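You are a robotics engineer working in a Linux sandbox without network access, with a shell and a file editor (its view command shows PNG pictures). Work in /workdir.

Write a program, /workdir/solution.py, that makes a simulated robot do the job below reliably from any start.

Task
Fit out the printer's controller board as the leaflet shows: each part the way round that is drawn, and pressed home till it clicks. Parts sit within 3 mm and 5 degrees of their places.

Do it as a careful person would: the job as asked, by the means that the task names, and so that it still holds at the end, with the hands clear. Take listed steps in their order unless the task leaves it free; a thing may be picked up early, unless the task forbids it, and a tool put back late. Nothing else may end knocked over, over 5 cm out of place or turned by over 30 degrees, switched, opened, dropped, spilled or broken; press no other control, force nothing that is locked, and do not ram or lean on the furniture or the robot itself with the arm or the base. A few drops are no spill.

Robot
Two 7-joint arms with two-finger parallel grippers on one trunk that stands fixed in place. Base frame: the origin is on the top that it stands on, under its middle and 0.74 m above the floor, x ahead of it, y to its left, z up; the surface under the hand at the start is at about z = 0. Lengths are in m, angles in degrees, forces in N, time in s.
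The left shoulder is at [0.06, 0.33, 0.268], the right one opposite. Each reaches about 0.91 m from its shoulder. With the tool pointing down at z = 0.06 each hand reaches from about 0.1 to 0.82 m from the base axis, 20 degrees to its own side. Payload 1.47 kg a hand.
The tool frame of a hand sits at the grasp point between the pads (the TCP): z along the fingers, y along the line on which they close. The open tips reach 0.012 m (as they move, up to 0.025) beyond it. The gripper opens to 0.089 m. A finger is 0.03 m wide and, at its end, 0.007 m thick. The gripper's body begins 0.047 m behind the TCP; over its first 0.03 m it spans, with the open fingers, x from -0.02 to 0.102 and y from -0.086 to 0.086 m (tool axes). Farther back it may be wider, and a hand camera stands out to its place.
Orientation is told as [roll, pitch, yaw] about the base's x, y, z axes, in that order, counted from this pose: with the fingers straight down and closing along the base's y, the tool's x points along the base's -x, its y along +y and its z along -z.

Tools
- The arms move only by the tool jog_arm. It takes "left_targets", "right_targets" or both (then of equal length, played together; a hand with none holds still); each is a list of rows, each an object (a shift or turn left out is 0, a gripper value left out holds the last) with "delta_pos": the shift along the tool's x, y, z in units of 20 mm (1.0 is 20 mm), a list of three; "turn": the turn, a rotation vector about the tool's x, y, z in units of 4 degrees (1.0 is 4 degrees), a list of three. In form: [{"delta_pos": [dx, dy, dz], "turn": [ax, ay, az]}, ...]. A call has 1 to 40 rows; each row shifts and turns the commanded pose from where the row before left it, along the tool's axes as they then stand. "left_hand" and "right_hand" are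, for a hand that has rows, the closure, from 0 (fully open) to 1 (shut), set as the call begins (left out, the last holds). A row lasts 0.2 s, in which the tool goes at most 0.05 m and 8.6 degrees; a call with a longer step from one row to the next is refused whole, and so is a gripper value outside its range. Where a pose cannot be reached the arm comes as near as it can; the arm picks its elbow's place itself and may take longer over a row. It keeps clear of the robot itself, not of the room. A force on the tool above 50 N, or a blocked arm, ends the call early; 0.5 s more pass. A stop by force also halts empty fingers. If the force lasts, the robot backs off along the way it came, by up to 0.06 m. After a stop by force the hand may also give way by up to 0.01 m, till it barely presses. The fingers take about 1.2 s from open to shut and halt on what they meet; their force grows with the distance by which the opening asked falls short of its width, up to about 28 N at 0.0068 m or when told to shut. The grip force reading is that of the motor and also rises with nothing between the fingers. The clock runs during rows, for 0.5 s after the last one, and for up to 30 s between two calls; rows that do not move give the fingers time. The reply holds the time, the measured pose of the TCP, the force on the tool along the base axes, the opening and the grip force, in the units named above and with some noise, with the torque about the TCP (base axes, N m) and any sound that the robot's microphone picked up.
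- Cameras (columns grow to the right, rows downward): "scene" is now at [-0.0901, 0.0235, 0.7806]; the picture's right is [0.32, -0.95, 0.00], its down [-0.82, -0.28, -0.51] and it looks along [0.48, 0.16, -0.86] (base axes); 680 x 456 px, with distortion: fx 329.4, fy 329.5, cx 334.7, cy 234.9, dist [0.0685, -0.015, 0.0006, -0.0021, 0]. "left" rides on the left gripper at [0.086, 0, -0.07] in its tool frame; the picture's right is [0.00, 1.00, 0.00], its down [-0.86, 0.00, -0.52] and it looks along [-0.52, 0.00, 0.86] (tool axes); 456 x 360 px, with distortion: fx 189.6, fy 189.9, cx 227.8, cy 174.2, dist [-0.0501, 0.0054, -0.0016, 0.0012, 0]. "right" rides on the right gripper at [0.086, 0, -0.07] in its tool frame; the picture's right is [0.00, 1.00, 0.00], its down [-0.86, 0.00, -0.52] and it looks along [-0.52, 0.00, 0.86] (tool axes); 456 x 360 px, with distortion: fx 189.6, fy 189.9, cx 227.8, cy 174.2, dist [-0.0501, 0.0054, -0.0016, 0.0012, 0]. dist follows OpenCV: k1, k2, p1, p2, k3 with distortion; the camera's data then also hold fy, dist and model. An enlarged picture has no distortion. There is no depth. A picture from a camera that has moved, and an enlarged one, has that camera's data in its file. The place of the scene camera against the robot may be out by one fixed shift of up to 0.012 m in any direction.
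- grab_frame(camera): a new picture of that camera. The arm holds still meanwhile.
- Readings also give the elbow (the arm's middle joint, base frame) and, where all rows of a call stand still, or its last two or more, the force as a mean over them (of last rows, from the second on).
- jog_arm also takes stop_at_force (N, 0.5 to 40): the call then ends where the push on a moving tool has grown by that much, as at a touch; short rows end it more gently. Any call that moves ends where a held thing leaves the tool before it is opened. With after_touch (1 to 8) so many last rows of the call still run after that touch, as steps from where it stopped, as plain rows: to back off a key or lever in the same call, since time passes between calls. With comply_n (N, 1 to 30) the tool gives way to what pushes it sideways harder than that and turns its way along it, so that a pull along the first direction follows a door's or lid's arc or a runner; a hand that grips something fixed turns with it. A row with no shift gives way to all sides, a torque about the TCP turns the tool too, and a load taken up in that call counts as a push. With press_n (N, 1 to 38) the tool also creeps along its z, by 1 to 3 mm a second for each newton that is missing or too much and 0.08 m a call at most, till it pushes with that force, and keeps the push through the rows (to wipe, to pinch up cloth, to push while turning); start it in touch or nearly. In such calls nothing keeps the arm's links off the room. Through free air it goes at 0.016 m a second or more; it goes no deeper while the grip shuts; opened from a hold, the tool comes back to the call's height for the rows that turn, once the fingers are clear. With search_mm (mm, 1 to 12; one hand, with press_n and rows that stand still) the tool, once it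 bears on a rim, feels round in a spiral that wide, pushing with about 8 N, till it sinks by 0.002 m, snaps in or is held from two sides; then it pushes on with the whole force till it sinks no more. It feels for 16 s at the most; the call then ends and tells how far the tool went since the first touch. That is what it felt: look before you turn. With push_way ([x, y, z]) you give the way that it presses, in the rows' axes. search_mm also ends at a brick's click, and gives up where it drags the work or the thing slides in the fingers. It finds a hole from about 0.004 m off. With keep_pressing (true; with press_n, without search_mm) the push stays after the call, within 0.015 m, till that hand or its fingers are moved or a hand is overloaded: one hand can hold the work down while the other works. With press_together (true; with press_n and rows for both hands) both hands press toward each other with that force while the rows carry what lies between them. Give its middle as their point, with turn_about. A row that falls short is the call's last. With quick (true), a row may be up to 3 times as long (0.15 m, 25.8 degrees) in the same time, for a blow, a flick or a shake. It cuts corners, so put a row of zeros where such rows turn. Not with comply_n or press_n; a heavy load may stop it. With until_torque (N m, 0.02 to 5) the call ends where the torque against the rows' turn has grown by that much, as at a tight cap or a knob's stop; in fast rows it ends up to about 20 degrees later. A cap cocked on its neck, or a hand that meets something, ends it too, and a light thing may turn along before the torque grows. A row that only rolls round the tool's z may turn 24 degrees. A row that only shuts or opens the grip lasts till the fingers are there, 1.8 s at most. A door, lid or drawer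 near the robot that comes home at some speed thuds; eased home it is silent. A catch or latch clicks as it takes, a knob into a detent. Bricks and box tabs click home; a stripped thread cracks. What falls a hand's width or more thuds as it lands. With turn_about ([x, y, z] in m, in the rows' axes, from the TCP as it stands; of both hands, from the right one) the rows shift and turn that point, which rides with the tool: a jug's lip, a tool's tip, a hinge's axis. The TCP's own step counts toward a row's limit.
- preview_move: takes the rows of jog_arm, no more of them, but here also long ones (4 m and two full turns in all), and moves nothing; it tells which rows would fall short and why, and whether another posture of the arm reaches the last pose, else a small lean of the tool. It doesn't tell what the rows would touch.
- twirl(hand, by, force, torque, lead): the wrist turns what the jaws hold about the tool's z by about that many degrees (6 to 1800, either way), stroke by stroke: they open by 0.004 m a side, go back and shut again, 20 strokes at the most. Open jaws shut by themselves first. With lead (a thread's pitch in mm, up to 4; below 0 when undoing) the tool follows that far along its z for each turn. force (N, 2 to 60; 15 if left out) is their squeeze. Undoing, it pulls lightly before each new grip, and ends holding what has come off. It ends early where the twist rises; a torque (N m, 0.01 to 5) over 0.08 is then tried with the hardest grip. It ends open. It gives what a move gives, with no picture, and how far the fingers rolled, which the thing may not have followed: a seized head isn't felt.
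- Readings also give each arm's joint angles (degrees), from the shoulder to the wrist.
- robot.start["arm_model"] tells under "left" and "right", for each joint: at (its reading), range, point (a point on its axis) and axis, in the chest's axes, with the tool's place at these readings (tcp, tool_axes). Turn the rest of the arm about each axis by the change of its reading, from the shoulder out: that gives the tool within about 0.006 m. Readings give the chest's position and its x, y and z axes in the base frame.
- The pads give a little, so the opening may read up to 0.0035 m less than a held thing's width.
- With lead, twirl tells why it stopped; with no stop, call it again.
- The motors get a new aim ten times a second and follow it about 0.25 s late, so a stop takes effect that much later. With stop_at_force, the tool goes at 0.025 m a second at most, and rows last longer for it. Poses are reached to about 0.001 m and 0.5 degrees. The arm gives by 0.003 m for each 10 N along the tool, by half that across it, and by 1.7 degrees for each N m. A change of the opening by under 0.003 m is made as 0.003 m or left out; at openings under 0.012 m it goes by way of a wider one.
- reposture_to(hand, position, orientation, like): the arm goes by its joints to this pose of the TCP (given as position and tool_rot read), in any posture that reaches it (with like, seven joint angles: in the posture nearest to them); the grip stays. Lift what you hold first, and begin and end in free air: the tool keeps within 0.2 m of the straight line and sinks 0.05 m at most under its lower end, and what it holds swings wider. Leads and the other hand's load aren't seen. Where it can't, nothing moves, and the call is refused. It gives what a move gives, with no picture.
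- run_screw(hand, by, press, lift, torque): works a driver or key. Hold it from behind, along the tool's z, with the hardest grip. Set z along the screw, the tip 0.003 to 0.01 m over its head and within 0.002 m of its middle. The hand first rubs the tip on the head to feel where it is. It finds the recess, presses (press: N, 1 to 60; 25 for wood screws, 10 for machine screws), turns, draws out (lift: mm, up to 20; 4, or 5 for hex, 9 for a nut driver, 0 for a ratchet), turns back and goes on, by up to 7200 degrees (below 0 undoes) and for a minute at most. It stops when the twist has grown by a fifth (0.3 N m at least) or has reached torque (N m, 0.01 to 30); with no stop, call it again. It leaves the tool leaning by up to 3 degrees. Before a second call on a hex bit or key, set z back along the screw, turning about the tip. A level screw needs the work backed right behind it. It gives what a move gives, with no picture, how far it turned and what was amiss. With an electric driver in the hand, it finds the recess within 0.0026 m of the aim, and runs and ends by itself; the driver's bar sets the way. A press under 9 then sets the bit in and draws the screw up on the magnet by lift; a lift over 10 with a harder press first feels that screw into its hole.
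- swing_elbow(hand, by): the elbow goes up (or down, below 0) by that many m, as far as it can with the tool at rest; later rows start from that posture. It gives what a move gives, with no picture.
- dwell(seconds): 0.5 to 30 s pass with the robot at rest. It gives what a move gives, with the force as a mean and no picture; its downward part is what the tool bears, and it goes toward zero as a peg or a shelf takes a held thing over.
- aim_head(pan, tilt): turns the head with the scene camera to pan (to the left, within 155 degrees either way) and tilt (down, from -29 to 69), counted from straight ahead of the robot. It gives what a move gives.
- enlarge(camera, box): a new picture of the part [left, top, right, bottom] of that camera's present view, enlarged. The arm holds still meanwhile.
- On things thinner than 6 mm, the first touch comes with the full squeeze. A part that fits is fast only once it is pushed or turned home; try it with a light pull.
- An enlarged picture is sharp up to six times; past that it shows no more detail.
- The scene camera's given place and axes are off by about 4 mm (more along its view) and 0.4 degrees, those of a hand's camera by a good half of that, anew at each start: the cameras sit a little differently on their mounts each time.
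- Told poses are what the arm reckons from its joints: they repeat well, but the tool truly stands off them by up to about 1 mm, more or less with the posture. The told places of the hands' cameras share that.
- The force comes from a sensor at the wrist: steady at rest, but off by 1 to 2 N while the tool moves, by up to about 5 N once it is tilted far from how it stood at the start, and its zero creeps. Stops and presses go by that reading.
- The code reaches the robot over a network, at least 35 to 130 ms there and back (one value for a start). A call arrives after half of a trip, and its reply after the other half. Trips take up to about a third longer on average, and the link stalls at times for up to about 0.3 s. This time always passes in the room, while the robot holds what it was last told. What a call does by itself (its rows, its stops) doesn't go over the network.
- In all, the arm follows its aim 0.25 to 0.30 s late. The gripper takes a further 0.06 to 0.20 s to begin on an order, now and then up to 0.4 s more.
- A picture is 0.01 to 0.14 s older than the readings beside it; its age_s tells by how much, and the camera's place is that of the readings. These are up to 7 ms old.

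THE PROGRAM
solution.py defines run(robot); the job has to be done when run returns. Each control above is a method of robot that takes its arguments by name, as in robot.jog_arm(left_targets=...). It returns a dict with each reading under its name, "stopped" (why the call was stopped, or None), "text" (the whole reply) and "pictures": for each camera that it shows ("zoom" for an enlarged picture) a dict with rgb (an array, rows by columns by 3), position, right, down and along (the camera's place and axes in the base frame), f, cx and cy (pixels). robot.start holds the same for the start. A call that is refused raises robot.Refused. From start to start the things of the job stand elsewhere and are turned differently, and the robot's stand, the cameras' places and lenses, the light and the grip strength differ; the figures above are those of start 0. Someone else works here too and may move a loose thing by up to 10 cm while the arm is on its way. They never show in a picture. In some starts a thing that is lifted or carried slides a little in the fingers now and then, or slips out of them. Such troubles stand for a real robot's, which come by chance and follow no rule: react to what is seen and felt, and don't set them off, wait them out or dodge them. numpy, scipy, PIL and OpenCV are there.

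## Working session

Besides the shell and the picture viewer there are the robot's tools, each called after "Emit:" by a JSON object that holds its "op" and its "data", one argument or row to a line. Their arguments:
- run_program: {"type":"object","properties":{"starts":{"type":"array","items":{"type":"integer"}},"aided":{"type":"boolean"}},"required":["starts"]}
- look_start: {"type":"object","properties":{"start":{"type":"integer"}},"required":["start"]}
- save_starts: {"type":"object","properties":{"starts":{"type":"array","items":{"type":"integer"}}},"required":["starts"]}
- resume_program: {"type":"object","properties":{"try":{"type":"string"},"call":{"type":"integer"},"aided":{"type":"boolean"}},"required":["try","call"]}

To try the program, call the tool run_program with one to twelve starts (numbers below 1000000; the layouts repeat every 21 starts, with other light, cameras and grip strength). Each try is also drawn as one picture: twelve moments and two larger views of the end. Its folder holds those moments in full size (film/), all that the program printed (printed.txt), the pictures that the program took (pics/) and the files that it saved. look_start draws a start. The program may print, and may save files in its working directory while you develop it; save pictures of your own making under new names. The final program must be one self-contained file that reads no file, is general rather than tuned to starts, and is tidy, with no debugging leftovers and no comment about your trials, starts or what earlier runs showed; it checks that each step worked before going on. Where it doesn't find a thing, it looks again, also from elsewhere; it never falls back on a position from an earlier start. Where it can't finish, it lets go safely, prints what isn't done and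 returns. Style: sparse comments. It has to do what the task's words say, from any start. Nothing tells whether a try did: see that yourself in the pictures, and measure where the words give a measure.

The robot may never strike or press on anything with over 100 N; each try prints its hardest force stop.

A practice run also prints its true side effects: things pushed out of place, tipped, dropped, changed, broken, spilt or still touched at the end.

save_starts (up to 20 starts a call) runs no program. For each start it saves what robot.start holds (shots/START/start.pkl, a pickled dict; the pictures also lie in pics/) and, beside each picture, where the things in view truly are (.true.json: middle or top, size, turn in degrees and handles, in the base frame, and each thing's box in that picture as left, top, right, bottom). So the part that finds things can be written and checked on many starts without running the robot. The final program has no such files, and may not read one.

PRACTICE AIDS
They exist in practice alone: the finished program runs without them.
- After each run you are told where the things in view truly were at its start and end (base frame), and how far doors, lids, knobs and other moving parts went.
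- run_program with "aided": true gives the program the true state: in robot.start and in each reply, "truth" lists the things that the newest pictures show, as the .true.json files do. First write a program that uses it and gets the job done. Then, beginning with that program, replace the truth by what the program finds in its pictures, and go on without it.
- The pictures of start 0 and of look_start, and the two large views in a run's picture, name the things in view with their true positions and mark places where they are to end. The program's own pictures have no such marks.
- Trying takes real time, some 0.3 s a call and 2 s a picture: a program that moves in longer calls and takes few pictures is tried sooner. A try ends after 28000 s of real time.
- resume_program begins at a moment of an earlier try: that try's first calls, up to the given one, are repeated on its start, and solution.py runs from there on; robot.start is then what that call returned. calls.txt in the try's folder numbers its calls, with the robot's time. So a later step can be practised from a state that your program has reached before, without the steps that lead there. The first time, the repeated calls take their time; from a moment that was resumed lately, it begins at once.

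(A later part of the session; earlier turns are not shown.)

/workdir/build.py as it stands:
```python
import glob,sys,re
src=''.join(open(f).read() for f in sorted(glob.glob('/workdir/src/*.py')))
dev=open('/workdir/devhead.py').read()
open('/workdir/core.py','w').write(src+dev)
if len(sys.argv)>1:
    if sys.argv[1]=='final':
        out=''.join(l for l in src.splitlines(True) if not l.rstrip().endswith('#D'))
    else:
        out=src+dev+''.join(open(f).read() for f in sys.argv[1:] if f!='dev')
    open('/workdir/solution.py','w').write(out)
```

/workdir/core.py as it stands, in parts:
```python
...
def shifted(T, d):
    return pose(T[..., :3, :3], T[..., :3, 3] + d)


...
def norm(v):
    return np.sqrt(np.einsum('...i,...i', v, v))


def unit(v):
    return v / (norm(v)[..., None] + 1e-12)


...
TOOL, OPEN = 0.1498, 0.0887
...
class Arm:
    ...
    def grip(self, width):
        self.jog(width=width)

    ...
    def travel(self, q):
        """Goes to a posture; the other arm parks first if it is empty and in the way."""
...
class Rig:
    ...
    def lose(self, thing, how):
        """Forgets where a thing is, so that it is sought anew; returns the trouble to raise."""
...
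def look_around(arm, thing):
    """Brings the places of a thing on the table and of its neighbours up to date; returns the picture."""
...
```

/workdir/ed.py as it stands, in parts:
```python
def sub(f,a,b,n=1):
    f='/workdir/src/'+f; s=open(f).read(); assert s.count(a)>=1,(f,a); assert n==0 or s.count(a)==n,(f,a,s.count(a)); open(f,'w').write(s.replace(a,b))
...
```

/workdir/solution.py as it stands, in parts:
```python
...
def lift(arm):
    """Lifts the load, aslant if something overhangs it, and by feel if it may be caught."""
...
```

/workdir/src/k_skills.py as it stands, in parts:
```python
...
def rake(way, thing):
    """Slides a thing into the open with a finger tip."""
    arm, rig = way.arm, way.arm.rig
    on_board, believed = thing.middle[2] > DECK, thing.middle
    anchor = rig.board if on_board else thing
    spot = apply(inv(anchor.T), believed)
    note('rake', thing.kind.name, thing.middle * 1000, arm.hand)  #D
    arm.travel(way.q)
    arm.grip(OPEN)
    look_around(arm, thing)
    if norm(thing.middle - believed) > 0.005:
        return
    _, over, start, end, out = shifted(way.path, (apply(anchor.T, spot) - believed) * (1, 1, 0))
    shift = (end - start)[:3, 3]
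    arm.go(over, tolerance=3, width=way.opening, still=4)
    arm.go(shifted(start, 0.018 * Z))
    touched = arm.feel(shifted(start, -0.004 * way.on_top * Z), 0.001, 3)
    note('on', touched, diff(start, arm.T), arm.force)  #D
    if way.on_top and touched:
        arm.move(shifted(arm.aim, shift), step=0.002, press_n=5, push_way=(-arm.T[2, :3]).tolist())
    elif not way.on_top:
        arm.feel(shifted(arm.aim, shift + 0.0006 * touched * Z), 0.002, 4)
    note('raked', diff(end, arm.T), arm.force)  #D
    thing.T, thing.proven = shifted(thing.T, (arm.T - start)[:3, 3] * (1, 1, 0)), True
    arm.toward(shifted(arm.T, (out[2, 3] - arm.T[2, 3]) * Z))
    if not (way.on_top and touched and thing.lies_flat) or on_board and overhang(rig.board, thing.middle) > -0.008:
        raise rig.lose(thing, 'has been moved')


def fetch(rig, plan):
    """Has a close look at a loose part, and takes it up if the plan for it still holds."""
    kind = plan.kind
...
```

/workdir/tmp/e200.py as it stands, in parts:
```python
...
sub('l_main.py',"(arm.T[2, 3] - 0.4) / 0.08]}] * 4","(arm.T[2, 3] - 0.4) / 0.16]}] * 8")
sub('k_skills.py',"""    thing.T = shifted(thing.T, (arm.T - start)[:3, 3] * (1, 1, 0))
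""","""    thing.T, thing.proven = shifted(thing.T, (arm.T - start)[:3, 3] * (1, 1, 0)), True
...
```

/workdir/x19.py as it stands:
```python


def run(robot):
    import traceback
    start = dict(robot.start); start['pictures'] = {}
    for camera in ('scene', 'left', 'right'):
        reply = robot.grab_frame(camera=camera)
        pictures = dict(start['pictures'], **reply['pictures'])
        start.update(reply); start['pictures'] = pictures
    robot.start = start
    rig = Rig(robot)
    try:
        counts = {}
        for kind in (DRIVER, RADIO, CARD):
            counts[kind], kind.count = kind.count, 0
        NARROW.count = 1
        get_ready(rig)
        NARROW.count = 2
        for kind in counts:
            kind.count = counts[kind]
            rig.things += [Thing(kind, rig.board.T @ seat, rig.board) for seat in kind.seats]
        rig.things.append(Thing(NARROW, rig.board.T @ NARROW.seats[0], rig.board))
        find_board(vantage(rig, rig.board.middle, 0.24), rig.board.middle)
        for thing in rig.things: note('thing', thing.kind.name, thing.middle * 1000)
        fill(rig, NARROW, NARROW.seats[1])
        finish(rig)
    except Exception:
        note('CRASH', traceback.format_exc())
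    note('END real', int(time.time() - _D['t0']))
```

```bash
cd /workdir; grep -v " rep " runs/041_start108/log.txt | sed -n '/== narrow/,$p' | grep -v "held\| fit " | cut -c1-180
```

```text
865s c35 == narrow terminal 1 real 153
865s c35 search narrow terminal [80.0 -460.0 0.0] 45
865s c35 search narrow terminal [80.0 420.0 0.0] 38
878s c47 search narrow terminal [120.0 -380.0 0.0] 23
891s c59 search narrow terminal [760.0 260.0 0.0] 17
906s c73 search narrow terminal [400.0 220.0 0.0] 7
    . 909s c81 find narrow terminal 1.22 [345.1 174.7 8.0] 1 False
909s c81 TROUBLE there is no way to take up a narrow terminal 
909s c81 TROUBLE there is no way to take up a narrow terminal 
909s c81 raking 2.61 width 88.70 top True tilt 33.93 [20.7 -34.2 0.0]
909s c81 rake narrow terminal [345.1 174.7 7.9] left
    . 943s c84 again narrow terminal [1.22, 1.22] 0.89 [0.0 0.6 1.0 2.4 -0.0 0.1]
    . 952s c87 ! jog_arm stopped in row 21 (left hand): the force on the tool changed by as much as was asked; the commanded pose now l {}
952s c87 on True [-0.3 -1.0 -0.7 0.1 -0.0 0.3] [-0.2 0.2 1.7]
957s c88 raked [-5.6 -10.3 15.9 0.3 -0.0 0.1] [1.3 1.5 2.4]
958s c89 way narrow terminal [366.0 140.2 7.9] right open 26.00 14.00 tilt 0.00
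    . 968s c95 again narrow terminal [-1.0, 1.55] 1.00 [-1.1 29.6 10.0 -3.6 -3.6 -90.0]
    . 968s c95 again holder [0.5, 0.5] 0.49 [1.3 1.7 0.0 0.1 -0.0 0.8]
968s c95 way narrow terminal [349.2 167.6 6.8] right open 29.20 22.20 tilt 15.00
    . 973s c98 again narrow terminal [1.16, 1.13] 0.93 [1.1 0.3 0.9 0.0 -1.4 0.0]
978s c102 shut right narrow terminal 21.70 for 22.20 F [28.1] [0.2 -0.4 0.8] [-0.2 -0.1 0.1 0.1 -0.1 -0.1]
983s c105 lay narrow terminal [235.0 -73.9 6.8] up [0.0 -1.0 0.0] tool -0.96
    . 991s c109 ! jog_arm stopped in row 12 (right hand): the force on the tool changed by as much as was asked; the commanded pose now  {}
994s c111 way narrow terminal [235.0 -85.0 6.8] right open 28.14 16.14 tilt 0.00
    . 997s c113 again narrow terminal [1.55, 1.53] 1.00 [-0.6 0.5 -0.6 0.0 -0.0 -0.0]
1002s c117 shut right narrow terminal 16.00 for 16.14 F [27.9] [0.1 -0.4 0.7] [-0.2 -0.0 0.1 0.0 -0.1 -0.1]
    . 1016s c127 meet [-0.2 -0.7 0.3 0.2 0.2 -0.2]
1020s c129 shut left narrow terminal 14.10 for 14.00 F [27.9] [-0.9 1.4 0.5] [-0.7 -0.6 -0.6 0.1 0.2 -0.1]
    . 1032s c138 again board [1.31] 0.63 [-0.6 -0.3 -0.2 -0.0 0.0 0.2]
    . 1040s c142 ! jog_arm stopped in row 16 (left hand): the force on the tool changed by as much as was asked; the commanded pose now l {}
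1040s c142 rim narrow terminal left -0.59
    . 1041s c144 aim [-0.7 -0.1 -0.4 0.0 -0.0 -0.1]
    . 1045s c145 ! jog_arm stopped in row 15 (left hand): the force on the tool changed by as much as was asked; the commanded pose now l {}
    . 1045s c145 lower True 3.00 [-0.4 0.1 0.8]
    . 1046s c146 push 9 [-0.3 -0.5 8.3] -0.10 0
    . 1047s c147 push 12 [-0.9 -0.5 12.7] -0.20 0
1047s c147 lowered narrow terminal -6.80 of 8.00 [0.2 0.3 0.0 -0.2 0.1 -0.1] [-0.9 -0.5 12.7] 0
    . 1049s c148 push 17 [0.3 -0.2 15.7] -0.10 0
1050s c150 in narrow terminal -6.58 [-0.3 -0.4 1.4 0.1 -0.4 0.0]
    . 1059s c155 ! jog_arm stopped in row 15 (left hand): the force on the tool changed by as much as was asked; the commanded pose now l {}
1059s c155 proud narrow terminal 1.01 True [0.2 0.8 -1.0 -0.0 -0.3 0.1]
    . 1060s c156 push 15 [1.5 0.4 11.5] -0.30 0
    . 1062s c157 ! jog_arm None {'heard': 'snap'}
    . 1062s c157 push 23 [1.2 0.8 19.8] -1.60 1
1062s c157 pressed narrow terminal -0.59 1
1065s c160 FITTED narrow terminal [('narrow terminal', [0.313, 0.303, 0.054], -134.0, 0)] [313.2 303.3 54.3] 46.29
1069s c162 END real 693
```

```bash
cd /workdir && cat > tmp/e201.py <<'E'
from ed import *
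sub('k_skills.py',"""    thing.T, thing.proven = shifted(thing.T, (arm.T - start)[:3, 3] * (1, 1, 0)), True
""","""    lag = way.on_top * min(norm(shift) / 2, 0.018) * unit(shift)
    thing.T, thing.proven = shifted(thing.T, (arm.T - start)[:3, 3] * (1, 1, 0) - lag), True
""")
sub('k_skills.py',"""        raise rig.lose(thing, 'has been moved')
""","""        raise rig.lose(thing, 'has been moved')
    arm.travel(way.q)
    arm.grip(OPEN)
    look_around(arm, thing)
""")
E
PYTHONPATH=$PYTHONPATH:. python tmp/e201.py; sed -n '/^def rake/,/^def fetch/p' src/k_skills.py; python build.py dev x19.py
```

```text
def rake(way, thing):
    """Slides a thing into the open with a finger tip."""
    arm, rig = way.arm, way.arm.rig
    on_board, believed = thing.middle[2] > DECK, thing.middle
    anchor = rig.board if on_board else thing
    spot = apply(inv(anchor.T), believed)
    note('rake', thing.kind.name, thing.middle * 1000, arm.hand)  #D
    arm.travel(way.q)
    arm.grip(OPEN)
    look_around(arm, thing)
    if norm(thing.middle - believed) > 0.005:
        return
    _, over, start, end, out = shifted(way.path, (apply(anchor.T, spot) - believed) * (1, 1, 0))
    shift = (end - start)[:3, 3]
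    arm.go(over, tolerance=3, width=way.opening, still=4)
    arm.go(shifted(start, 0.018 * Z))
    touched = arm.feel(shifted(start, -0.004 * way.on_top * Z), 0.001, 3)
    note('on', touched, diff(start, arm.T), arm.force)  #D
    if way.on_top and touched:
        arm.move(shifted(arm.aim, shift), step=0.002, press_n=5, push_way=(-arm.T[2, :3]).tolist())
    elif not way.on_top:
        arm.feel(shifted(arm.aim, shift + 0.0006 * touched * Z), 0.002, 4)
    note('raked', diff(end, arm.T), arm.force)  #D
    lag = way.on_top * min(norm(shift) / 2, 0.018) * unit(shift)
    thing.T, thing.proven = shifted(thing.T, (arm.T - start)[:3, 3] * (1, 1, 0) - lag), True
    arm.toward(shifted(arm.T, (out[2, 3] - arm.T[2, 3]) * Z))
    if not (way.on_top and touched and thing.lies_flat) or on_board and overhang(rig.board, thing.middle) > -0.008:
        raise rig.lose(thing, 'has been moved')
    arm.travel(way.q)
    arm.grip(OPEN)
    look_around(arm, thing)


def fetch(rig, plan):
```

Emit:
{"op": "resume_program", "data": {
  "try": "036_start108",
  "call": 500,
  "aided": true
}}

```text
start 108: the program ran to its end; ended at 1100 s after 213 calls; force stops 0; side effects: none; picture: runs/042_start108/film.png
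truly, at the start (base frame, m): controller board middle [0.34, 0.27, 0.044], turned -134.0 degrees; pillar middle [0.265, 0.132, 0.018], turned -176.0 degrees; pillar middle [0.291, 0.092, 0.018], turned -53.0 degrees; yellow relay middle [0.217, 0.174, 0.008], turned -15.0 degrees; motor driver middle [0.592, 0.546, 0.008], turned 140.0 degrees; motor driver middle [0.714, 0.428, 0.008], turned -114.0 degrees; wide terminal middle [0.701, 0.482, 0.007], turned -28.0 degrees; motor driver middle [0.482, 0.486, 0.008], turned -154.0 degrees; motor driver middle [0.426, 0.182, 0.008], turned 166.0 degrees; blue fuse middle [0.255, 0.017, 0.002], turned 145.0 degrees; blue fuse middle [0.572, 0.371, 0.002], turned 80.0 degrees; radio module middle [0.191, 0.072, 0.008], turned -81.0 degrees; motor driver middle [0.53, 0.314, 0.008], turned 112.0 degrees; narrow terminal middle [0.228, -0.101, 0.007], turned 10.0 degrees; narrow terminal middle [0.354, 0.136, 0.007], turned -88.0 degrees; memory card middle [0.331, 0.002, 0.02], turned -143.0 degrees
truly, at the end (base frame, m): controller board middle [0.34, 0.27, 0.044], turned -134.0 degrees; pillar middle [0.265, 0.132, 0.018], turned -176.0 degrees; pillar middle [0.291, 0.092, 0.018], turned -53.0 degrees; yellow relay middle [0.217, 0.174, 0.008], turned -15.0 degrees; motor driver middle [0.346, 0.225, 0.056], turned -134.0 degrees; motor driver middle [0.327, 0.205, 0.056], turned -134.0 degrees; wide terminal middle [0.701, 0.482, 0.007], turned -28.0 degrees; motor driver middle [0.366, 0.245, 0.056], turned -134.0 degrees; motor driver middle [0.404, 0.286, 0.056], turned -134.0 degrees; blue fuse middle [0.255, 0.017, 0.002], turned 145.0 degrees; blue fuse middle [0.572, 0.371, 0.002], turned 80.0 degrees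; radio module middle [0.292, 0.23, 0.052], turned -134.0 degrees; motor driver middle [0.385, 0.266, 0.056], turned -134.0 degrees; narrow terminal middle [0.334, 0.325, 0.054], turned -134.0 degrees; narrow terminal middle [0.313, 0.303, 0.054], turned -134.0 degrees; memory card middle [0.382, 0.321, 0.058], turned -134.0 degrees
```

```bash
cd /workdir; grep -v " rep " runs/042_start108/log.txt | sed -n '/== narrow/,$p' | grep -v "held\| fit \| push \|jog_arm stopped" | cut -c1-180
```

```text
859s c35 == narrow terminal 1 real 131
859s c35 search narrow terminal [80.0 -460.0 0.0] 44
859s c35 search narrow terminal [80.0 420.0 0.0] 37
872s c46 search narrow terminal [120.0 -380.0 0.0] 22
887s c59 search narrow terminal [760.0 260.0 0.0] 16
901s c72 search narrow terminal [440.0 260.0 0.0] 6
905s c80 search narrow terminal [80.0 -20.0 0.0] 1
910s c88 search narrow terminal [0.0 -380.0 0.0] 0
916s c100 search narrow terminal [240.0 -220.0 0.0] 275
922s c109 search narrow terminal [560.0 340.0 0.0] 214
930s c118 search narrow terminal [120.0 100.0 0.0] 146
    . 933s c126 find narrow terminal 1.15 [343.5 174.5 7.8] 1 False
933s c126 TROUBLE there is no way to take up a narrow terminal 
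936s c127 TROUBLE there is no way to take up a narrow terminal 
938s c128 raking 2.01 width 88.70 top True tilt 33.93 [20.7 -34.2 0.0]
938s c128 rake narrow terminal [343.5 174.5 7.9] left
    . 972s c131 again narrow terminal [1.22, 1.26] 0.89 [-0.0 0.2 -0.7 -1.0 -0.0 0.1]
981s c134 on True [0.3 0.3 -0.3 0.5 -0.2 0.3] [0.2 0.9 1.3]
986s c135 raked [-4.0 -6.5 14.6 0.2 0.0 0.2] [1.1 1.3 2.2]
    . 989s c139 again narrow terminal [0.72, 1.59] 1.00 [-1.1 9.4 6.7 14.4 14.5 -89.1]
989s c139 way narrow terminal [346.6 159.7 6.8] right open 34.20 22.20 tilt 0.00
    . 1000s c144 again narrow terminal [1.16, 1.16] 0.72 [-0.3 -0.2 -0.1 -0.0 0.5 0.0]
    . 1000s c144 again holder [0.21, 0.12] 0.40 [0.7 1.9 0.1 0.0 -0.0 0.1]
1006s c148 shut right narrow terminal 22.00 for 22.20 F [27.5] [0.1 -0.6 0.7] [-0.1 0.3 -0.5 0.1 -0.0 0.0]
1009s c150 lay narrow terminal [160.0 8.9 6.8] up [0.0 1.0 0.0] tool -1.00
1022s c157 way narrow terminal [160.0 20.0 6.8] right open 28.14 16.14 tilt 0.00
    . 1026s c159 again narrow terminal [1.37, 1.46] 1.00 [1.8 0.2 0.7 0.0 0.1 0.0]
1031s c163 shut right narrow terminal 16.00 for 16.14 F [28.0] [0.0 -0.7 0.9] [-0.0 0.1 -0.7 0.1 0.1 -0.1]
    . 1045s c173 meet [-0.6 0.7 -0.8 0.2 0.1 -0.1]
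1048s c175 shut left narrow terminal 14.10 for 14.00 F [27.8] [1.1 -0.3 0.1] [0.6 -0.0 0.0 0.1 -0.2 -0.1]
    . 1061s c184 again board [1.25] 0.63 [-0.5 0.4 -0.1 -0.0 0.0 0.1]
1069s c188 rim narrow terminal left -0.10
    . 1070s c190 aim [0.1 0.3 0.2 0.0 -0.1 -0.3]
    . 1073s c191 lower True 8.70 [-0.3 0.2 0.4]
    . 1076s c193 lower True 3.70 [2.3 0.2 0.0]
1078s c195 lowered narrow terminal -6.70 of 8.00 [-0.3 -0.4 0.0 0.1 -0.2 -0.2] [0.8 0.3 10.6] 0
1081s c198 in narrow terminal -6.51 [-0.0 -0.5 1.5 -0.2 -0.1 0.4]
1090s c203 proud narrow terminal 0.63 True [0.2 0.4 -0.6 -0.1 -0.1 -0.2]
    . 1093s c205 ! jog_arm None {'heard': 'snap'}
1093s c205 pressed narrow terminal -0.77 1
1096s c208 FITTED narrow terminal [('narrow terminal', [0.313, 0.303, 0.054], -134.0, 0)] [313.5 303.3 54.5] -133.73
1100s c210 END real 579
```

```bash
cd /workdir && python build.py final && python -m py_compile solution.py && python tmp/unused.py; grep -n "note(\|keep(\|show(\|_D\b\|#D\|open(\|pickle\|truth\|import" solution.py; grep -c "" solution.py; grep -n "#" solution.py | grep -v "# ------" | cut -c1-170; cp solution.py tmp/solution_043.py; rm -rf tmp/src_043; cp -r src tmp/src_043
```

```text
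2:import collections
3:import functools
4:import itertools
6:import cv2
7:import numpy as np
8:from scipy.spatial.transform import Rotation
2575
869:# Balls (x, y, z, radius) that cover each link of the left arm, in the link's axes; the right arm is its mirror image.
925:        # The finger tips may come down to the board's face.
978:        # The robot keeps a hand off the arms' columns as if it were wide open.
1098:# A computation that comes up empty counts as a trouble, too.
1166:        # The robot keeps its arms well off each other's shoulder.
1347:        # The fingers' rounded edges make them look nearer than they are.
1892:        # A part that drops beside the leaflet may roll in behind it, out of reach.
```

Emit:
{"op": "run_program", "data": {
  "starts": [112,113,114,115,116,117,118,119,120,121,122,123],
  "aided": false
}}

```text
start 112: the program ran to its end; ended at 1262 s after 805 calls; force stops 0; side effects: none; picture: runs/043_start112/film.png
truly, at the start (base frame, m): controller board middle [0.365, 0.242, 0.044], turned -135.0 degrees; pillar middle [0.232, -0.096, 0.018], turned -163.0 degrees; pillar middle [0.298, 0.339, 0.018], turned 111.0 degrees; yellow relay middle [0.187, 0.263, 0.008], turned -35.0 degrees; motor driver middle [0.576, 0.37, 0.008], turned 21.0 degrees; motor driver middle [0.396, 0.116, 0.008], turned -173.0 degrees; wide terminal middle [0.49, 0.332, 0.007], turned 118.0 degrees; motor driver middle [0.445, 0.507, 0.008], turned -113.0 degrees; motor driver middle [0.368, 0.435, 0.008], turned -44.0 degrees; blue fuse middle [0.501, 0.239, 0.002], turned 139.0 degrees; blue fuse middle [0.182, 0.15, 0.002], turned -15.0 degrees; radio module middle [0.238, 0.146, 0.008], turned -72.0 degrees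; motor driver middle [0.337, 0.398, 0.008], turned -130.0 degrees; narrow terminal middle [0.472, 0.164, 0.007], turned -138.0 degrees; narrow terminal middle [0.364, -0.026, 0.007], turned -105.0 degrees; memory card middle [0.229, -0.014, 0.02], turned -121.0 degrees
truly, at the end (base frame, m): controller board middle [0.365, 0.242, 0.044], turned -135.0 degrees; pillar middle [0.327, 0.154, 0.06], turned -125.0 degrees; pillar middle [0.453, 0.278, 0.06], turned 42.0 degrees; yellow relay middle [0.277, 0.215, 0.06], turned 44.0 degrees; motor driver middle [0.37, 0.197, 0.056], turned -135.0 degrees; motor driver middle [0.43, 0.256, 0.056], turned -136.0 degrees; wide terminal middle [0.389, 0.325, 0.054], turned -136.0 degrees; motor driver middle [0.35, 0.177, 0.056], turned -135.0 degrees; motor driver middle [0.39, 0.216, 0.056], turned -135.0 degrees; blue fuse middle [0.3, 0.237, 0.054], turned 45.0 degrees; blue fuse middle [0.318, 0.255, 0.054], turned -136.0 degrees; radio module middle [0.316, 0.203, 0.053], turned -136.0 degrees; motor driver middle [0.41, 0.236, 0.056], turned -135.0 degrees; narrow terminal middle [0.361, 0.297, 0.054], turned -135.0 degrees; narrow terminal middle [0.339, 0.276, 0.054], turned -136.0 degrees; memory card middle [0.409, 0.291, 0.058], turned -135.0 degrees
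All parts are fitted.

start 113: the program ran to its end; ended at 1197 s after 776 calls; force stops 0; side effects: none; picture: runs/043_start113/film.png
truly, at the start (base frame, m): controller board middle [0.345, 0.203, 0.044], turned -131.0 degrees; pillar middle [0.091, 0.045, 0.018], turned -23.0 degrees; pillar middle [0.33, 0.014, 0.018], turned 147.0 degrees; yellow relay middle [0.137, -0.041, 0.008], turned 164.0 degrees; motor driver middle [0.465, 0.443, 0.008], turned 131.0 degrees; motor driver middle [0.493, 0.314, 0.008], turned -107.0 degrees; wide terminal middle [0.59, 0.362, 0.007], turned 46.0 degrees; motor driver middle [0.373, 0.38, 0.008], turned -102.0 degrees; motor driver middle [0.436, 0.068, 0.008], turned 66.0 degrees; blue fuse middle [0.236, 0.323, 0.002], turned 58.0 degrees; blue fuse middle [0.196, 0.279, 0.002], turned 66.0 degrees; radio module middle [0.183, 0.102, 0.008], turned 150.0 degrees; motor driver middle [0.5, 0.376, 0.008], turned 20.0 degrees; narrow terminal middle [0.346, -0.104, 0.007], turned 56.0 degrees; narrow terminal middle [0.377, 0.082, 0.007], turned -133.0 degrees; memory card middle [0.173, -0.088, 0.02], turned -140.0 degrees
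truly, at the end (base frame, m): controller board middle [0.345, 0.203, 0.044], turned -131.0 degrees; pillar middle [0.315, 0.113, 0.06], turned -65.0 degrees; pillar middle [0.431, 0.246, 0.06], turned -166.0 degrees; yellow relay middle [0.26, 0.169, 0.06], turned -132.0 degrees; motor driver middle [0.335, 0.137, 0.056], turned -131.0 degrees; motor driver middle [0.372, 0.18, 0.056], turned -131.0 degrees; wide terminal middle [0.364, 0.288, 0.054], turned 49.0 degrees; motor driver middle [0.391, 0.201, 0.056], turned -131.0 degrees; motor driver middle [0.409, 0.222, 0.056], turned -131.0 degrees; blue fuse middle [0.298, 0.213, 0.054], turned -131.0 degrees; blue fuse middle [0.281, 0.193, 0.054], turned 49.0 degrees; radio module middle [0.3, 0.161, 0.052], turned -131.0 degrees; motor driver middle [0.354, 0.159, 0.056], turned -131.0 degrees; narrow terminal middle [0.317, 0.235, 0.054], turned 49.0 degrees; narrow terminal middle [0.338, 0.258, 0.054], turned 49.0 degrees; memory card middle [0.386, 0.255, 0.058], turned -131.0 degrees
All parts are fitted.

start 114: the program ran to its end; ended at 1268 s after 814 calls; force stops 0; side effects: none; picture: runs/043_start114/film.png
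truly, at the start (base frame, m): controller board middle [0.171, -0.131, 0.044], turned 170.0 degrees; pillar middle [0.148, -0.43, 0.018], turned -33.0 degrees; pillar middle [0.369, -0.105, 0.018], turned 129.0 degrees; yellow relay middle [0.26, -0.315, 0.008], turned 59.0 degrees; motor driver middle [0.175, 0.195, 0.008], turned -142.0 degrees; motor driver middle [0.407, 0.003, 0.008], turned -63.0 degrees; wide terminal middle [0.238, 0.134, 0.007], turned -58.0 degrees; motor driver middle [0.226, 0.086, 0.008], turned 109.0 degrees; motor driver middle [0.229, -0.002, 0.008], turned 87.0 degrees; blue fuse middle [0.177, -0.278, 0.002], turned -8.0 degrees; blue fuse middle [0.344, -0.253, 0.002], turned 103.0 degrees; radio module middle [0.39, -0.328, 0.008], turned 13.0 degrees; motor driver middle [0.139, 0.075, 0.008], turned -34.0 degrees; narrow terminal middle [0.011, -0.231, 0.007], turned -9.0 degrees; narrow terminal middle [0.352, -0.163, 0.007], turned -174.0 degrees; memory card middle [0.322, -0.443, 0.02], turned -93.0 degrees
truly, at the end (base frame, m): controller board middle [0.171, -0.131, 0.044], turned 170.0 degrees; pillar middle [0.252, -0.182, 0.06], turned 114.0 degrees; yellow relay middle [0.097, -0.076, 0.06], turned -10.0 degrees; motor driver middle [0.11, -0.158, 0.056], turned 170.0 degrees; motor driver middle [0.138, -0.162, 0.056], turned 171.0 degrees; wide terminal middle [0.253, -0.103, 0.054], turned -10.0 degrees; motor driver middle [0.165, -0.167, 0.056], turned 170.0 degrees; motor driver middle [0.221, -0.176, 0.056], turned 170.0 degrees; blue fuse middle [0.155, -0.086, 0.053], turned 169.0 degrees; blue fuse middle [0.129, -0.082, 0.054], turned 170.0 degrees; radio module middle [0.111, -0.115, 0.053],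 turned 171.0 degrees; narrow terminal middle [0.183, -0.091, 0.054], turned 171.0 degrees; narrow terminal middle [0.214, -0.096, 0.054], turned 170.0 degrees; memory card middle [0.237, -0.138, 0.058], turned 170.0 degrees; fan bridge middle [0.165, -0.167, 0.087], turned -10.0 degrees
All parts are fitted.

start 115: the program ran to its end; ended at 1305 s after 843 calls; force stops 0; side effects: none; picture: runs/043_start115/film.png
truly, at the start (base frame, m): controller board middle [0.41, 0.296, 0.044], turned -139.0 degrees; pillar middle [0.258, 0.359, 0.018], turned 73.0 degrees; pillar middle [0.624, 0.363, 0.018], turned 17.0 degrees; yellow relay middle [0.397, 0.008, 0.008], turned 140.0 degrees; motor driver middle [0.245, 0.463, 0.008], turned -167.0 degrees; motor driver middle [0.529, 0.463, 0.008], turned -180.0 degrees; wide terminal middle [0.651, 0.281, 0.007], turned 106.0 degrees; motor driver middle [0.379, 0.115, 0.008], turned 161.0 degrees; motor driver middle [0.486, 0.184, 0.008], turned -106.0 degrees; blue fuse middle [0.452, -0.082, 0.002], turned 160.0 degrees; blue fuse middle [0.297, -0.067, 0.002], turned 131.0 degrees; radio module middle [0.273, 0.22, 0.008], turned -76.0 degrees; motor driver middle [0.555, 0.415, 0.008], turned -155.0 degrees; narrow terminal middle [0.335, 0.016, 0.007], turned -8.0 degrees; narrow terminal middle [0.438, 0.162, 0.007], turned 124.0 degrees; memory card middle [0.223, 0.041, 0.02], turned -144.0 degrees
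truly, at the end (base frame, m): controller board middle [0.409, 0.296, 0.044], turned -139.0 degrees; pillar middle [0.366, 0.212, 0.06], turned -86.0 degrees; pillar middle [0.5, 0.327, 0.06], turned 2.0 degrees; yellow relay middle [0.32, 0.274, 0.059], turned -139.0 degrees; motor driver middle [0.391, 0.232, 0.056], turned -139.0 degrees; motor driver middle [0.412, 0.251, 0.056], turned -139.0 degrees; wide terminal middle [0.439, 0.378, 0.054], turned -139.0 degrees; motor driver middle [0.454, 0.288, 0.056], turned -139.0 degrees; motor driver middle [0.475, 0.306, 0.056], turned -139.0 degrees; blue fuse middle [0.344, 0.295, 0.053], turned -138.0 degrees; blue fuse middle [0.363, 0.312, 0.053], turned -140.0 degrees; radio module middle [0.359, 0.26, 0.052], turned -139.0 degrees; motor driver middle [0.433, 0.269, 0.056], turned -139.0 degrees; narrow terminal middle [0.385, 0.331, 0.054], turned -139.0 degrees; narrow terminal middle [0.409, 0.352, 0.054], turned -139.0 degrees; memory card middle [0.456, 0.343, 0.059], turned -140.0 degrees
All parts are fitted.

start 116: the program ran to its end; ended at 2025 s after 1177 calls; force stops 0; side effects: none; picture: runs/043_start116/film.png
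truly, at the start (base frame, m): controller board middle [0.362, 0.458, 0.044], turned 135.0 degrees; pillar middle [0.18, 0.132, 0.018], turned 167.0 degrees; pillar middle [0.329, 0.264, 0.018], turned -101.0 degrees; yellow relay middle [0.108, 0.197, 0.008], turned -177.0 degrees; motor driver middle [0.445, 0.525, 0.008], turned -85.0 degrees; motor driver middle [0.482, 0.372, 0.008], turned -17.0 degrees; wide terminal middle [0.604, 0.41, 0.007], turned 180.0 degrees; motor driver middle [0.545, 0.292, 0.008], turned 55.0 degrees; motor driver middle [0.316, 0.22, 0.008], turned -6.0 degrees; blue fuse middle [0.265, 0.274, 0.002], turned 176.0 degrees; blue fuse middle [0.232, 0.338, 0.002], turned -125.0 degrees; radio module middle [0.246, 0.191, 0.008], turned 21.0 degrees; motor driver middle [0.533, 0.405, 0.008], turned 148.0 degrees; narrow terminal middle [0.423, 0.309, 0.007], turned 99.0 degrees; narrow terminal middle [0.212, -0.036, 0.007], turned 132.0 degrees; memory card middle [0.26, 0.078, 0.02], turned -131.0 degrees
truly, at the end (base frame, m): controller board middle [0.362, 0.458, 0.044], turned 135.0 degrees; pillar middle [0.274, 0.494, 0.06], turned -58.0 degrees; pillar middle [0.398, 0.37, 0.06], turned -74.0 degrees; yellow relay middle [0.333, 0.545, 0.059], turned -45.0 degrees; motor driver middle [0.356, 0.412, 0.056], turned 135.0 degrees; motor driver middle [0.336, 0.432, 0.056], turned 135.0 degrees; wide terminal middle [0.445, 0.434, 0.054], turned 135.0 degrees; motor driver middle [0.297, 0.472, 0.056], turned 135.0 degrees; motor driver middle [0.376, 0.392, 0.056], turned 135.0 degrees; blue fuse middle [0.374, 0.504, 0.053], turned -45.0 degrees; blue fuse middle [0.356, 0.522, 0.054], turned -46.0 degrees; radio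 module middle [0.322, 0.506, 0.052], turned 135.0 degrees; motor driver middle [0.316, 0.452, 0.056], turned 135.0 degrees; narrow terminal middle [0.395, 0.484, 0.054], turned 135.0 degrees; narrow terminal middle [0.417, 0.462, 0.054], turned 135.0 degrees; memory card middle [0.411, 0.414, 0.058], turned 135.0 degrees
All parts are fitted.

start 117: the program ran to its end; ended at 1273 s after 831 calls; force stops 0; side effects: none; picture: runs/043_start117/film.png
truly, at the start (base frame, m): controller board middle [0.464, 0.572, 0.044], turned 114.0 degrees; pillar middle [0.217, 0.028, 0.018], turned -94.0 degrees; pillar middle [0.389, 0.255, 0.018], turned 99.0 degrees; yellow relay middle [0.146, 0.128, 0.008], turned -40.0 degrees; motor driver middle [0.535, 0.204, 0.008], turned -13.0 degrees; motor driver middle [0.452, 0.325, 0.008], turned 129.0 degrees; wide terminal middle [0.624, 0.506, 0.007], turned -139.0 degrees; motor driver middle [0.478, 0.155, 0.008], turned 53.0 degrees; motor driver middle [0.321, 0.371, 0.008], turned -157.0 degrees; blue fuse middle [0.499, 0.31, 0.002], turned 110.0 degrees; blue fuse middle [0.238, -0.071, 0.002], turned 166.0 degrees; radio module middle [0.248, 0.33, 0.008], turned -17.0 degrees; motor driver middle [0.4, 0.349, 0.008], turned -10.0 degrees; narrow terminal middle [0.207, -0.046, 0.007], turned -133.0 degrees; narrow terminal middle [0.306, -0.056, 0.007], turned 141.0 degrees; memory card middle [0.315, 0.067, 0.02], turned -146.0 degrees
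truly, at the end (base frame, m): controller board middle [0.464, 0.572, 0.044], turned 114.0 degrees; pillar middle [0.468, 0.477, 0.06], turned -6.0 degrees; pillar middle [0.395, 0.637, 0.06], turned 147.0 degrees; yellow relay middle [0.469, 0.664, 0.059], turned -66.0 degrees; motor driver middle [0.454, 0.506, 0.056], turned 114.0 degrees; motor driver middle [0.42, 0.582, 0.056], turned 114.0 degrees; wide terminal middle [0.533, 0.519, 0.054], turned 114.0 degrees; motor driver middle [0.443, 0.531, 0.056], turned 114.0 degrees; motor driver middle [0.408, 0.608, 0.056], turned 114.0 degrees; blue fuse middle [0.482, 0.634, 0.054], turned -66.0 degrees; blue fuse middle [0.492, 0.611, 0.053], turned -65.0 degrees; radio module middle [0.444, 0.631, 0.052], turned 114.0 degrees; motor driver middle [0.431, 0.557, 0.056], turned 114.0 degrees; narrow terminal middle [0.504, 0.584, 0.054], turned 114.0 degrees; narrow terminal middle [0.517, 0.556, 0.054], turned 114.0 degrees; memory card middle [0.495, 0.513, 0.058], turned 115.0 degrees
All parts are fitted.

start 118: the program ran to its end; ended at 1558 s after 972 calls; force stops 0; side effects: none; picture: runs/043_start118/film.png
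truly, at the start (base frame, m): controller board middle [0.351, 0.411, 0.044], turned 2.0 degrees; pillar middle [0.235, 0.239, 0.018], turned -109.0 degrees; pillar middle [0.195, 0.026, 0.018], turned -43.0 degrees; yellow relay middle [0.387, 0.165, 0.008], turned 98.0 degrees; motor driver middle [0.488, 0.243, 0.008], turned -46.0 degrees; motor driver middle [0.53, 0.316, 0.008], turned -6.0 degrees; wide terminal middle [0.493, 0.512, 0.007], turned 138.0 degrees; motor driver middle [0.655, 0.563, 0.008], turned -89.0 degrees; motor driver middle [0.39, 0.238, 0.008], turned 39.0 degrees; blue fuse middle [0.157, 0.102, 0.002], turned 93.0 degrees; blue fuse middle [0.24, 0.301, 0.002], turned -38.0 degrees; radio module middle [0.328, 0.21, 0.008], turned 167.0 degrees; motor driver middle [0.612, 0.472, 0.008], turned -179.0 degrees; narrow terminal middle [0.277, 0.141, 0.007], turned -121.0 degrees; narrow terminal middle [0.545, 0.219, 0.007], turned 162.0 degrees; memory card middle [0.289, 0.022, 0.02], turned -127.0 degrees
truly, at the end (base frame, m): controller board middle [0.351, 0.411, 0.044], turned 2.0 degrees; pillar middle [0.262, 0.444, 0.06], turned 103.0 degrees; pillar middle [0.438, 0.451, 0.06], turned 121.0 degrees; yellow relay middle [0.435, 0.373, 0.06], turned -178.0 degrees; motor driver middle [0.406, 0.449, 0.056], turned 2.0 degrees; motor driver middle [0.322, 0.446, 0.056], turned 2.0 degrees; wide terminal middle [0.277, 0.367, 0.054], turned 2.0 degrees; motor driver middle [0.378, 0.448, 0.056], turned 2.0 degrees; motor driver middle [0.294, 0.445, 0.056], turned 2.0 degrees; blue fuse middle [0.403, 0.371, 0.054], turned -179.0 degrees; blue fuse middle [0.377, 0.37, 0.054], turned -178.0 degrees; radio module middle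 [0.413, 0.408, 0.052], turned 2.0 degrees; motor driver middle [0.35, 0.447, 0.056], turned 2.0 degrees; narrow terminal middle [0.317, 0.368, 0.054], turned -178.0 degrees; narrow terminal middle [0.348, 0.369, 0.054], turned -178.0 degrees; memory card middle [0.285, 0.405, 0.058], turned 1.0 degrees
All parts are fitted.

start 119: the program ran to its end; ended at 1215 s after 788 calls; force stops 0; side effects: none; picture: runs/043_start119/film.png
truly, at the start (base frame, m): controller board middle [0.278, 0.19, 0.044], turned -135.0 degrees; pillar middle [0.074, 0.045, 0.018], turned 156.0 degrees; pillar middle [-0.007, 0.1, 0.018], turned 136.0 degrees; yellow relay middle [0.106, 0.1, 0.008], turned 115.0 degrees; motor driver middle [0.316, 0.377, 0.008], turned 86.0 degrees; motor driver middle [0.497, 0.423, 0.008], turned -14.0 degrees; wide terminal middle [0.413, 0.159, 0.007], turned -103.0 degrees; motor driver middle [0.381, 0.3, 0.008], turned -30.0 degrees; motor driver middle [0.51, 0.342, 0.008], turned 109.0 degrees; blue fuse middle [0.501, 0.152, 0.002], turned -126.0 degrees; blue fuse middle [0.275, 0.047, 0.002], turned 168.0 degrees; radio module middle [0.268, -0.067, 0.008], turned -105.0 degrees; motor driver middle [0.233, 0.344, 0.008], turned 134.0 degrees; narrow terminal middle [0.164, -0.174, 0.007], turned 57.0 degrees; narrow terminal middle [0.326, -0.029, 0.007], turned -172.0 degrees; memory card middle [0.135, -0.016, 0.02], turned -132.0 degrees
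truly, at the end (base frame, m): controller board middle [0.278, 0.19, 0.044], turned -136.0 degrees; pillar middle [0.366, 0.226, 0.06], turned 32.0 degrees; pillar middle [0.24, 0.102, 0.06], turned 22.0 degrees; yellow relay middle [0.189, 0.162, 0.059], turned -136.0 degrees; motor driver middle [0.323, 0.184, 0.056], turned -136.0 degrees; motor driver middle [0.283, 0.144, 0.056], turned -136.0 degrees; wide terminal middle [0.302, 0.273, 0.054], turned -136.0 degrees; motor driver middle [0.263, 0.125, 0.056], turned -135.0 degrees; motor driver middle [0.303, 0.164, 0.056], turned -136.0 degrees; blue fuse middle [0.231, 0.203, 0.054], turned -135.0 degrees; blue fuse middle [0.212, 0.185, 0.054], turned -136.0 degrees; radio module middle [0.229, 0.151, 0.052], turned -136.0 degrees; motor driver middle [0.343, 0.203, 0.056], turned -136.0 degrees; narrow terminal middle [0.252, 0.223, 0.054], turned 44.0 degrees; narrow terminal middle [0.274, 0.245, 0.054], turned 45.0 degrees; memory card middle [0.322, 0.239, 0.058], turned -135.0 degrees
All parts are fitted.

start 120: the program ran to its end; ended at 1151 s after 734 calls; force stops 0; side effects: none; picture: runs/043_start120/film.png
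truly, at the start (base frame, m): controller board middle [0.403, 0.276, 0.044], turned -135.0 degrees; pillar middle [0.614, 0.258, 0.018], turned 158.0 degrees; pillar middle [0.471, 0.08, 0.018], turned 15.0 degrees; yellow relay middle [0.313, 0.149, 0.008], turned 30.0 degrees; motor driver middle [0.61, 0.536, 0.008], turned -138.0 degrees; motor driver middle [0.335, 0.374, 0.008], turned 47.0 degrees; wide terminal middle [0.375, 0.432, 0.007], turned 42.0 degrees; motor driver middle [0.549, 0.204, 0.008], turned -35.0 degrees; motor driver middle [0.475, 0.621, 0.008], turned -27.0 degrees; blue fuse middle [0.212, 0.167, 0.002], turned 167.0 degrees; blue fuse middle [0.365, 0.037, 0.002], turned 159.0 degrees; radio module middle [0.391, 0.093, 0.008], turned 8.0 degrees; motor driver middle [0.54, 0.44, 0.008], turned -24.0 degrees; narrow terminal middle [0.258, 0.284, 0.007], turned 61.0 degrees; narrow terminal middle [0.259, 0.01, 0.007], turned -106.0 degrees; memory card middle [0.187, 0.034, 0.02], turned -127.0 degrees
truly, at the end (base frame, m): controller board middle [0.403, 0.276, 0.044], turned -135.0 degrees; pillar middle [0.491, 0.312, 0.06], turned 148.0 degrees; pillar middle [0.366, 0.188, 0.06], turned 15.0 degrees; yellow relay middle [0.315, 0.248, 0.059], turned -135.0 degrees; motor driver middle [0.428, 0.251, 0.056], turned -135.0 degrees; motor driver middle [0.468, 0.29, 0.056], turned -135.0 degrees; wide terminal middle [0.427, 0.359, 0.054], turned 45.0 degrees; motor driver middle [0.448, 0.27, 0.056], turned -135.0 degrees; motor driver middle [0.408, 0.231, 0.056], turned -135.0 degrees; blue fuse middle [0.356, 0.289, 0.054], turned -136.0 degrees; blue fuse middle [0.338, 0.27, 0.053], turned -135.0 degrees; radio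 module middle [0.355, 0.236, 0.053], turned -135.0 degrees; motor driver middle [0.389, 0.211, 0.056], turned -135.0 degrees; narrow terminal middle [0.377, 0.309, 0.054], turned 45.0 degrees; narrow terminal middle [0.398, 0.331, 0.054], turned -135.0 degrees; memory card middle [0.446, 0.325, 0.058], turned -134.0 degrees
All parts are fitted.

start 121: the program ran to its end; ended at 1436 s after 907 calls; force stops 0; side effects: none; picture: runs/043_start121/film.png
truly, at the start (base frame, m): controller board middle [0.34, 0.281, 0.044], turned -127.0 degrees; pillar middle [0.437, 0.139, 0.018], turned 162.0 degrees; pillar middle [0.477, 0.349, 0.018], turned -120.0 degrees; yellow relay middle [0.134, 0.198, 0.008], turned 156.0 degrees; motor driver middle [0.272, 0.439, 0.008], turned -143.0 degrees; motor driver middle [0.446, 0.422, 0.008], turned 159.0 degrees; wide terminal middle [0.425, 0.485, 0.007], turned -34.0 degrees; motor driver middle [0.545, 0.621, 0.008], turned -59.0 degrees; motor driver middle [0.663, 0.364, 0.008], turned -110.0 degrees; blue fuse middle [0.2, 0.341, 0.002], turned -111.0 degrees; blue fuse middle [0.21, 0.167, 0.002], turned -2.0 degrees; radio module middle [0.131, 0.01, 0.008], turned 140.0 degrees; motor driver middle [0.506, 0.23, 0.008], turned 22.0 degrees; narrow terminal middle [0.091, -0.034, 0.007], turned -143.0 degrees; narrow terminal middle [0.242, 0.106, 0.007], turned -36.0 degrees; memory card middle [0.301, 0.023, 0.02], turned -135.0 degrees
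truly, at the end (base frame, m): controller board middle [0.34, 0.281, 0.044], turned -127.0 degrees; pillar middle [0.317, 0.189, 0.06], turned 143.0 degrees; pillar middle [0.422, 0.33, 0.06], turned -125.0 degrees; yellow relay middle [0.258, 0.24, 0.059], turned 53.0 degrees; motor driver middle [0.352, 0.237, 0.056], turned -127.0 degrees; motor driver middle [0.386, 0.282, 0.056], turned -126.0 degrees; wide terminal middle [0.352, 0.367, 0.054], turned -127.0 degrees; motor driver middle [0.369, 0.259, 0.056], turned -127.0 degrees; motor driver middle [0.335, 0.214, 0.056], turned -127.0 degrees; blue fuse middle [0.276, 0.266, 0.053], turned -127.0 degrees; blue fuse middle [0.292, 0.287, 0.054], turned 53.0 degrees; radio module middle [0.298, 0.235, 0.052], turned -127.0 degrees; motor driver middle [0.402, 0.304, 0.056], turned -127.0 degrees; narrow terminal middle [0.309, 0.31, 0.054], turned 54.0 degrees; narrow terminal middle [0.328, 0.335, 0.054], turned 53.0 degrees; memory card middle [0.376, 0.336, 0.058], turned -128.0 degrees
All parts are fitted.

start 122: the program ran to its end; ended at 1262 s after 789 calls; force stops 0; side effects: none; picture: runs/043_start122/film.png
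truly, at the start (base frame, m): controller board middle [0.258, 0.168, 0.044], turned 43.0 degrees; pillar middle [0.431, 0.092, 0.018], turned 75.0 degrees; pillar middle [0.018, 0.167, 0.018], turned -15.0 degrees; yellow relay middle [0.326, -0.036, 0.008], turned 149.0 degrees; motor driver middle [0.613, 0.262, 0.008], turned -102.0 degrees; motor driver middle [0.403, 0.297, 0.008], turned 158.0 degrees; wide terminal middle [0.32, 0.308, 0.007], turned -45.0 degrees; motor driver middle [0.364, 0.049, 0.008], turned -47.0 degrees; motor driver middle [0.54, 0.394, 0.008], turned -115.0 degrees; blue fuse middle [0.076, -0.124, 0.002], turned 126.0 degrees; blue fuse middle [0.166, 0.246, 0.002], turned -179.0 degrees; radio module middle [0.106, -0.007, 0.008], turned 114.0 degrees; motor driver middle [0.427, 0.449, 0.008], turned -174.0 degrees; narrow terminal middle [0.171, 0.033, 0.007], turned 25.0 degrees; narrow terminal middle [0.24, -0.203, 0.007], turned -122.0 degrees; memory card middle [0.189, -0.063, 0.02], turned -136.0 degrees
truly, at the end (base frame, m): controller board middle [0.258, 0.166, 0.044], turned 43.0 degrees; pillar middle [0.169, 0.133, 0.06], turned 81.0 degrees; yellow relay middle [0.347, 0.19, 0.059], turned -136.0 degrees; motor driver middle [0.254, 0.211, 0.057], turned 42.0 degrees; motor driver middle [0.213, 0.173, 0.056], turned 43.0 degrees; wide terminal middle [0.23, 0.083, 0.054], turned 43.0 degrees; motor driver middle [0.192, 0.154, 0.056], turned 43.0 degrees; motor driver middle [0.275, 0.23, 0.056], turned 42.0 degrees; blue fuse middle [0.304, 0.151, 0.054], turned 42.0 degrees; blue fuse middle [0.323, 0.169, 0.053], turned -136.0 degrees; radio module middle [0.308, 0.203, 0.052], turned 42.0 degrees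; motor driver middle [0.234, 0.192, 0.056], turned 43.0 degrees; narrow terminal middle [0.26, 0.11, 0.054], turned 42.0 degrees; narrow terminal middle [0.283, 0.131, 0.054], turned 42.0 degrees; memory card middle [0.212, 0.118, 0.058], turned 42.0 degrees; fan bridge middle [0.234, 0.192, 0.087], turned 43.0 degrees
All parts are fitted.

start 123: the program ran to its end; ended at 1500 s after 920 calls; force stops 1, the hardest at 50 N; side effects: none; picture: runs/043_start123/film.png
truly, at the start (base frame, m): controller board middle [0.335, 0.347, 0.044], turned 126.0 degrees; pillar middle [0.186, 0.187, 0.018], turned -91.0 degrees; pillar middle [0.096, 0.189, 0.018], turned 69.0 degrees; yellow relay middle [0.415, 0.093, 0.008], turned -38.0 degrees; motor driver middle [0.363, 0.508, 0.008], turned -111.0 degrees; motor driver middle [0.731, 0.408, 0.008], turned 165.0 degrees; wide terminal middle [0.509, 0.386, 0.007], turned -69.0 degrees; motor driver middle [0.387, 0.178, 0.008], turned 123.0 degrees; motor driver middle [0.491, 0.48, 0.008], turned 163.0 degrees; blue fuse middle [0.275, -0.077, 0.002], turned 98.0 degrees; blue fuse middle [0.213, 0.08, 0.002], turned 9.0 degrees; radio module middle [0.445, 0.177, 0.008], turned -128.0 degrees; motor driver middle [0.178, 0.279, 0.008], turned 168.0 degrees; narrow terminal middle [0.265, -0.149, 0.007], turned 36.0 degrees; narrow terminal middle [0.059, -0.044, 0.007], turned 118.0 degrees; memory card middle [0.232, -0.016, 0.02], turned -135.0 degrees
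truly, at the end (base frame, m): controller board middle [0.335, 0.347, 0.044], turned 126.0 degrees; pillar middle [0.358, 0.255, 0.06], turned 68.0 degrees; yellow relay middle [0.32, 0.438, 0.059], turned -54.0 degrees; motor driver middle [0.339, 0.281, 0.056], turned 126.0 degrees; motor driver middle [0.289, 0.348, 0.057], turned 127.0 degrees; wide terminal middle [0.414, 0.311, 0.054], turned 126.0 degrees; motor driver middle [0.323, 0.303, 0.056], turned 126.0 degrees; motor driver middle [0.306, 0.326, 0.056], turned 126.0 degrees; blue fuse middle [0.339, 0.412, 0.054], turned -54.0 degrees; blue fuse middle [0.354, 0.391, 0.054], turned -54.0 degrees; radio module middle [0.303, 0.401, 0.052], turned 126.0 degrees; motor driver middle [0.273, 0.371, 0.056], turned 126.0 degrees; narrow terminal middle [0.39, 0.343, 0.054], turned 126.0 degrees; narrow terminal middle [0.372, 0.368, 0.054], turned 126.0 degrees; memory card middle [0.377, 0.297, 0.058], turned 127.0 degrees; fan bridge middle [0.306, 0.326, 0.087], turned 127.0 degrees
All parts are fitted.
```

```bash
cd /workdir; cmp solution.py runs/043_start112/solution.py && echo same; cat t97.py; python t97.py 043; for s in $(seq 112 123); do echo -n "$s drops(dwell calls): "; grep -c dwell runs/043_start$s/calls.txt; done; ls runs/043_start112/film
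```

```text
same
import cv2,sys,glob,numpy as np
ims=[]
for d in sorted(glob.glob('runs/%s_start*'%sys.argv[1])):
    if d.endswith('start100'): continue
    im=cv2.imread(d+'/film.png')[600:1000,:640]
    m=((im[...,0]>200)&(im[...,2]>200)&(im[...,1]<90))
    ys,xs=np.nonzero(m); cx,cy=int(np.median(xs)),int(np.median(ys))
    f=sorted(glob.glob(d+'/film/*.png')+glob.glob(d+'/film/*.jpg'))
    big=cv2.imread([x for x in f if 'end' not in x][-1]); k=big.shape[0]/400; off=(640-big.shape[1]/k)/2
    c=cv2.getRectSubPix(big,(int(130*k),int(120*k)),((cx-off)*k,cy*k))
    c=cv2.resize(c,(325,300),interpolation=cv2.INTER_CUBIC); cv2.putText(c,d[9:],(3,14),0,0.5,(0,255,255),1); ims.append(c)
while len(ims)%4: ims.append(ims[0]*0)
cv2.imwrite('tmp/o.jpg',np.vstack([np.hstack(ims[i:i+4]) for i in range(0,len(ims),4)]),[1,92])
112 drops(dwell calls): 0
113 drops(dwell calls): 0
114 drops(dwell calls): 0
115 drops(dwell calls): 2
116 drops(dwell calls): 3
117 drops(dwell calls): 0
118 drops(dwell calls): 2
119 drops(dwell calls): 0
120 drops(dwell calls): 0
121 drops(dwell calls): 2
122 drops(dwell calls): 0
123 drops(dwell calls): 0
00_0s.png
01_63s.png
02_100s.png
03_142s.png
04_204s.png
05_282s.png
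06_436s.png
07_602s.png
08_782s.png
09_934s.png
10_1093s.png
11_1262s.png
```

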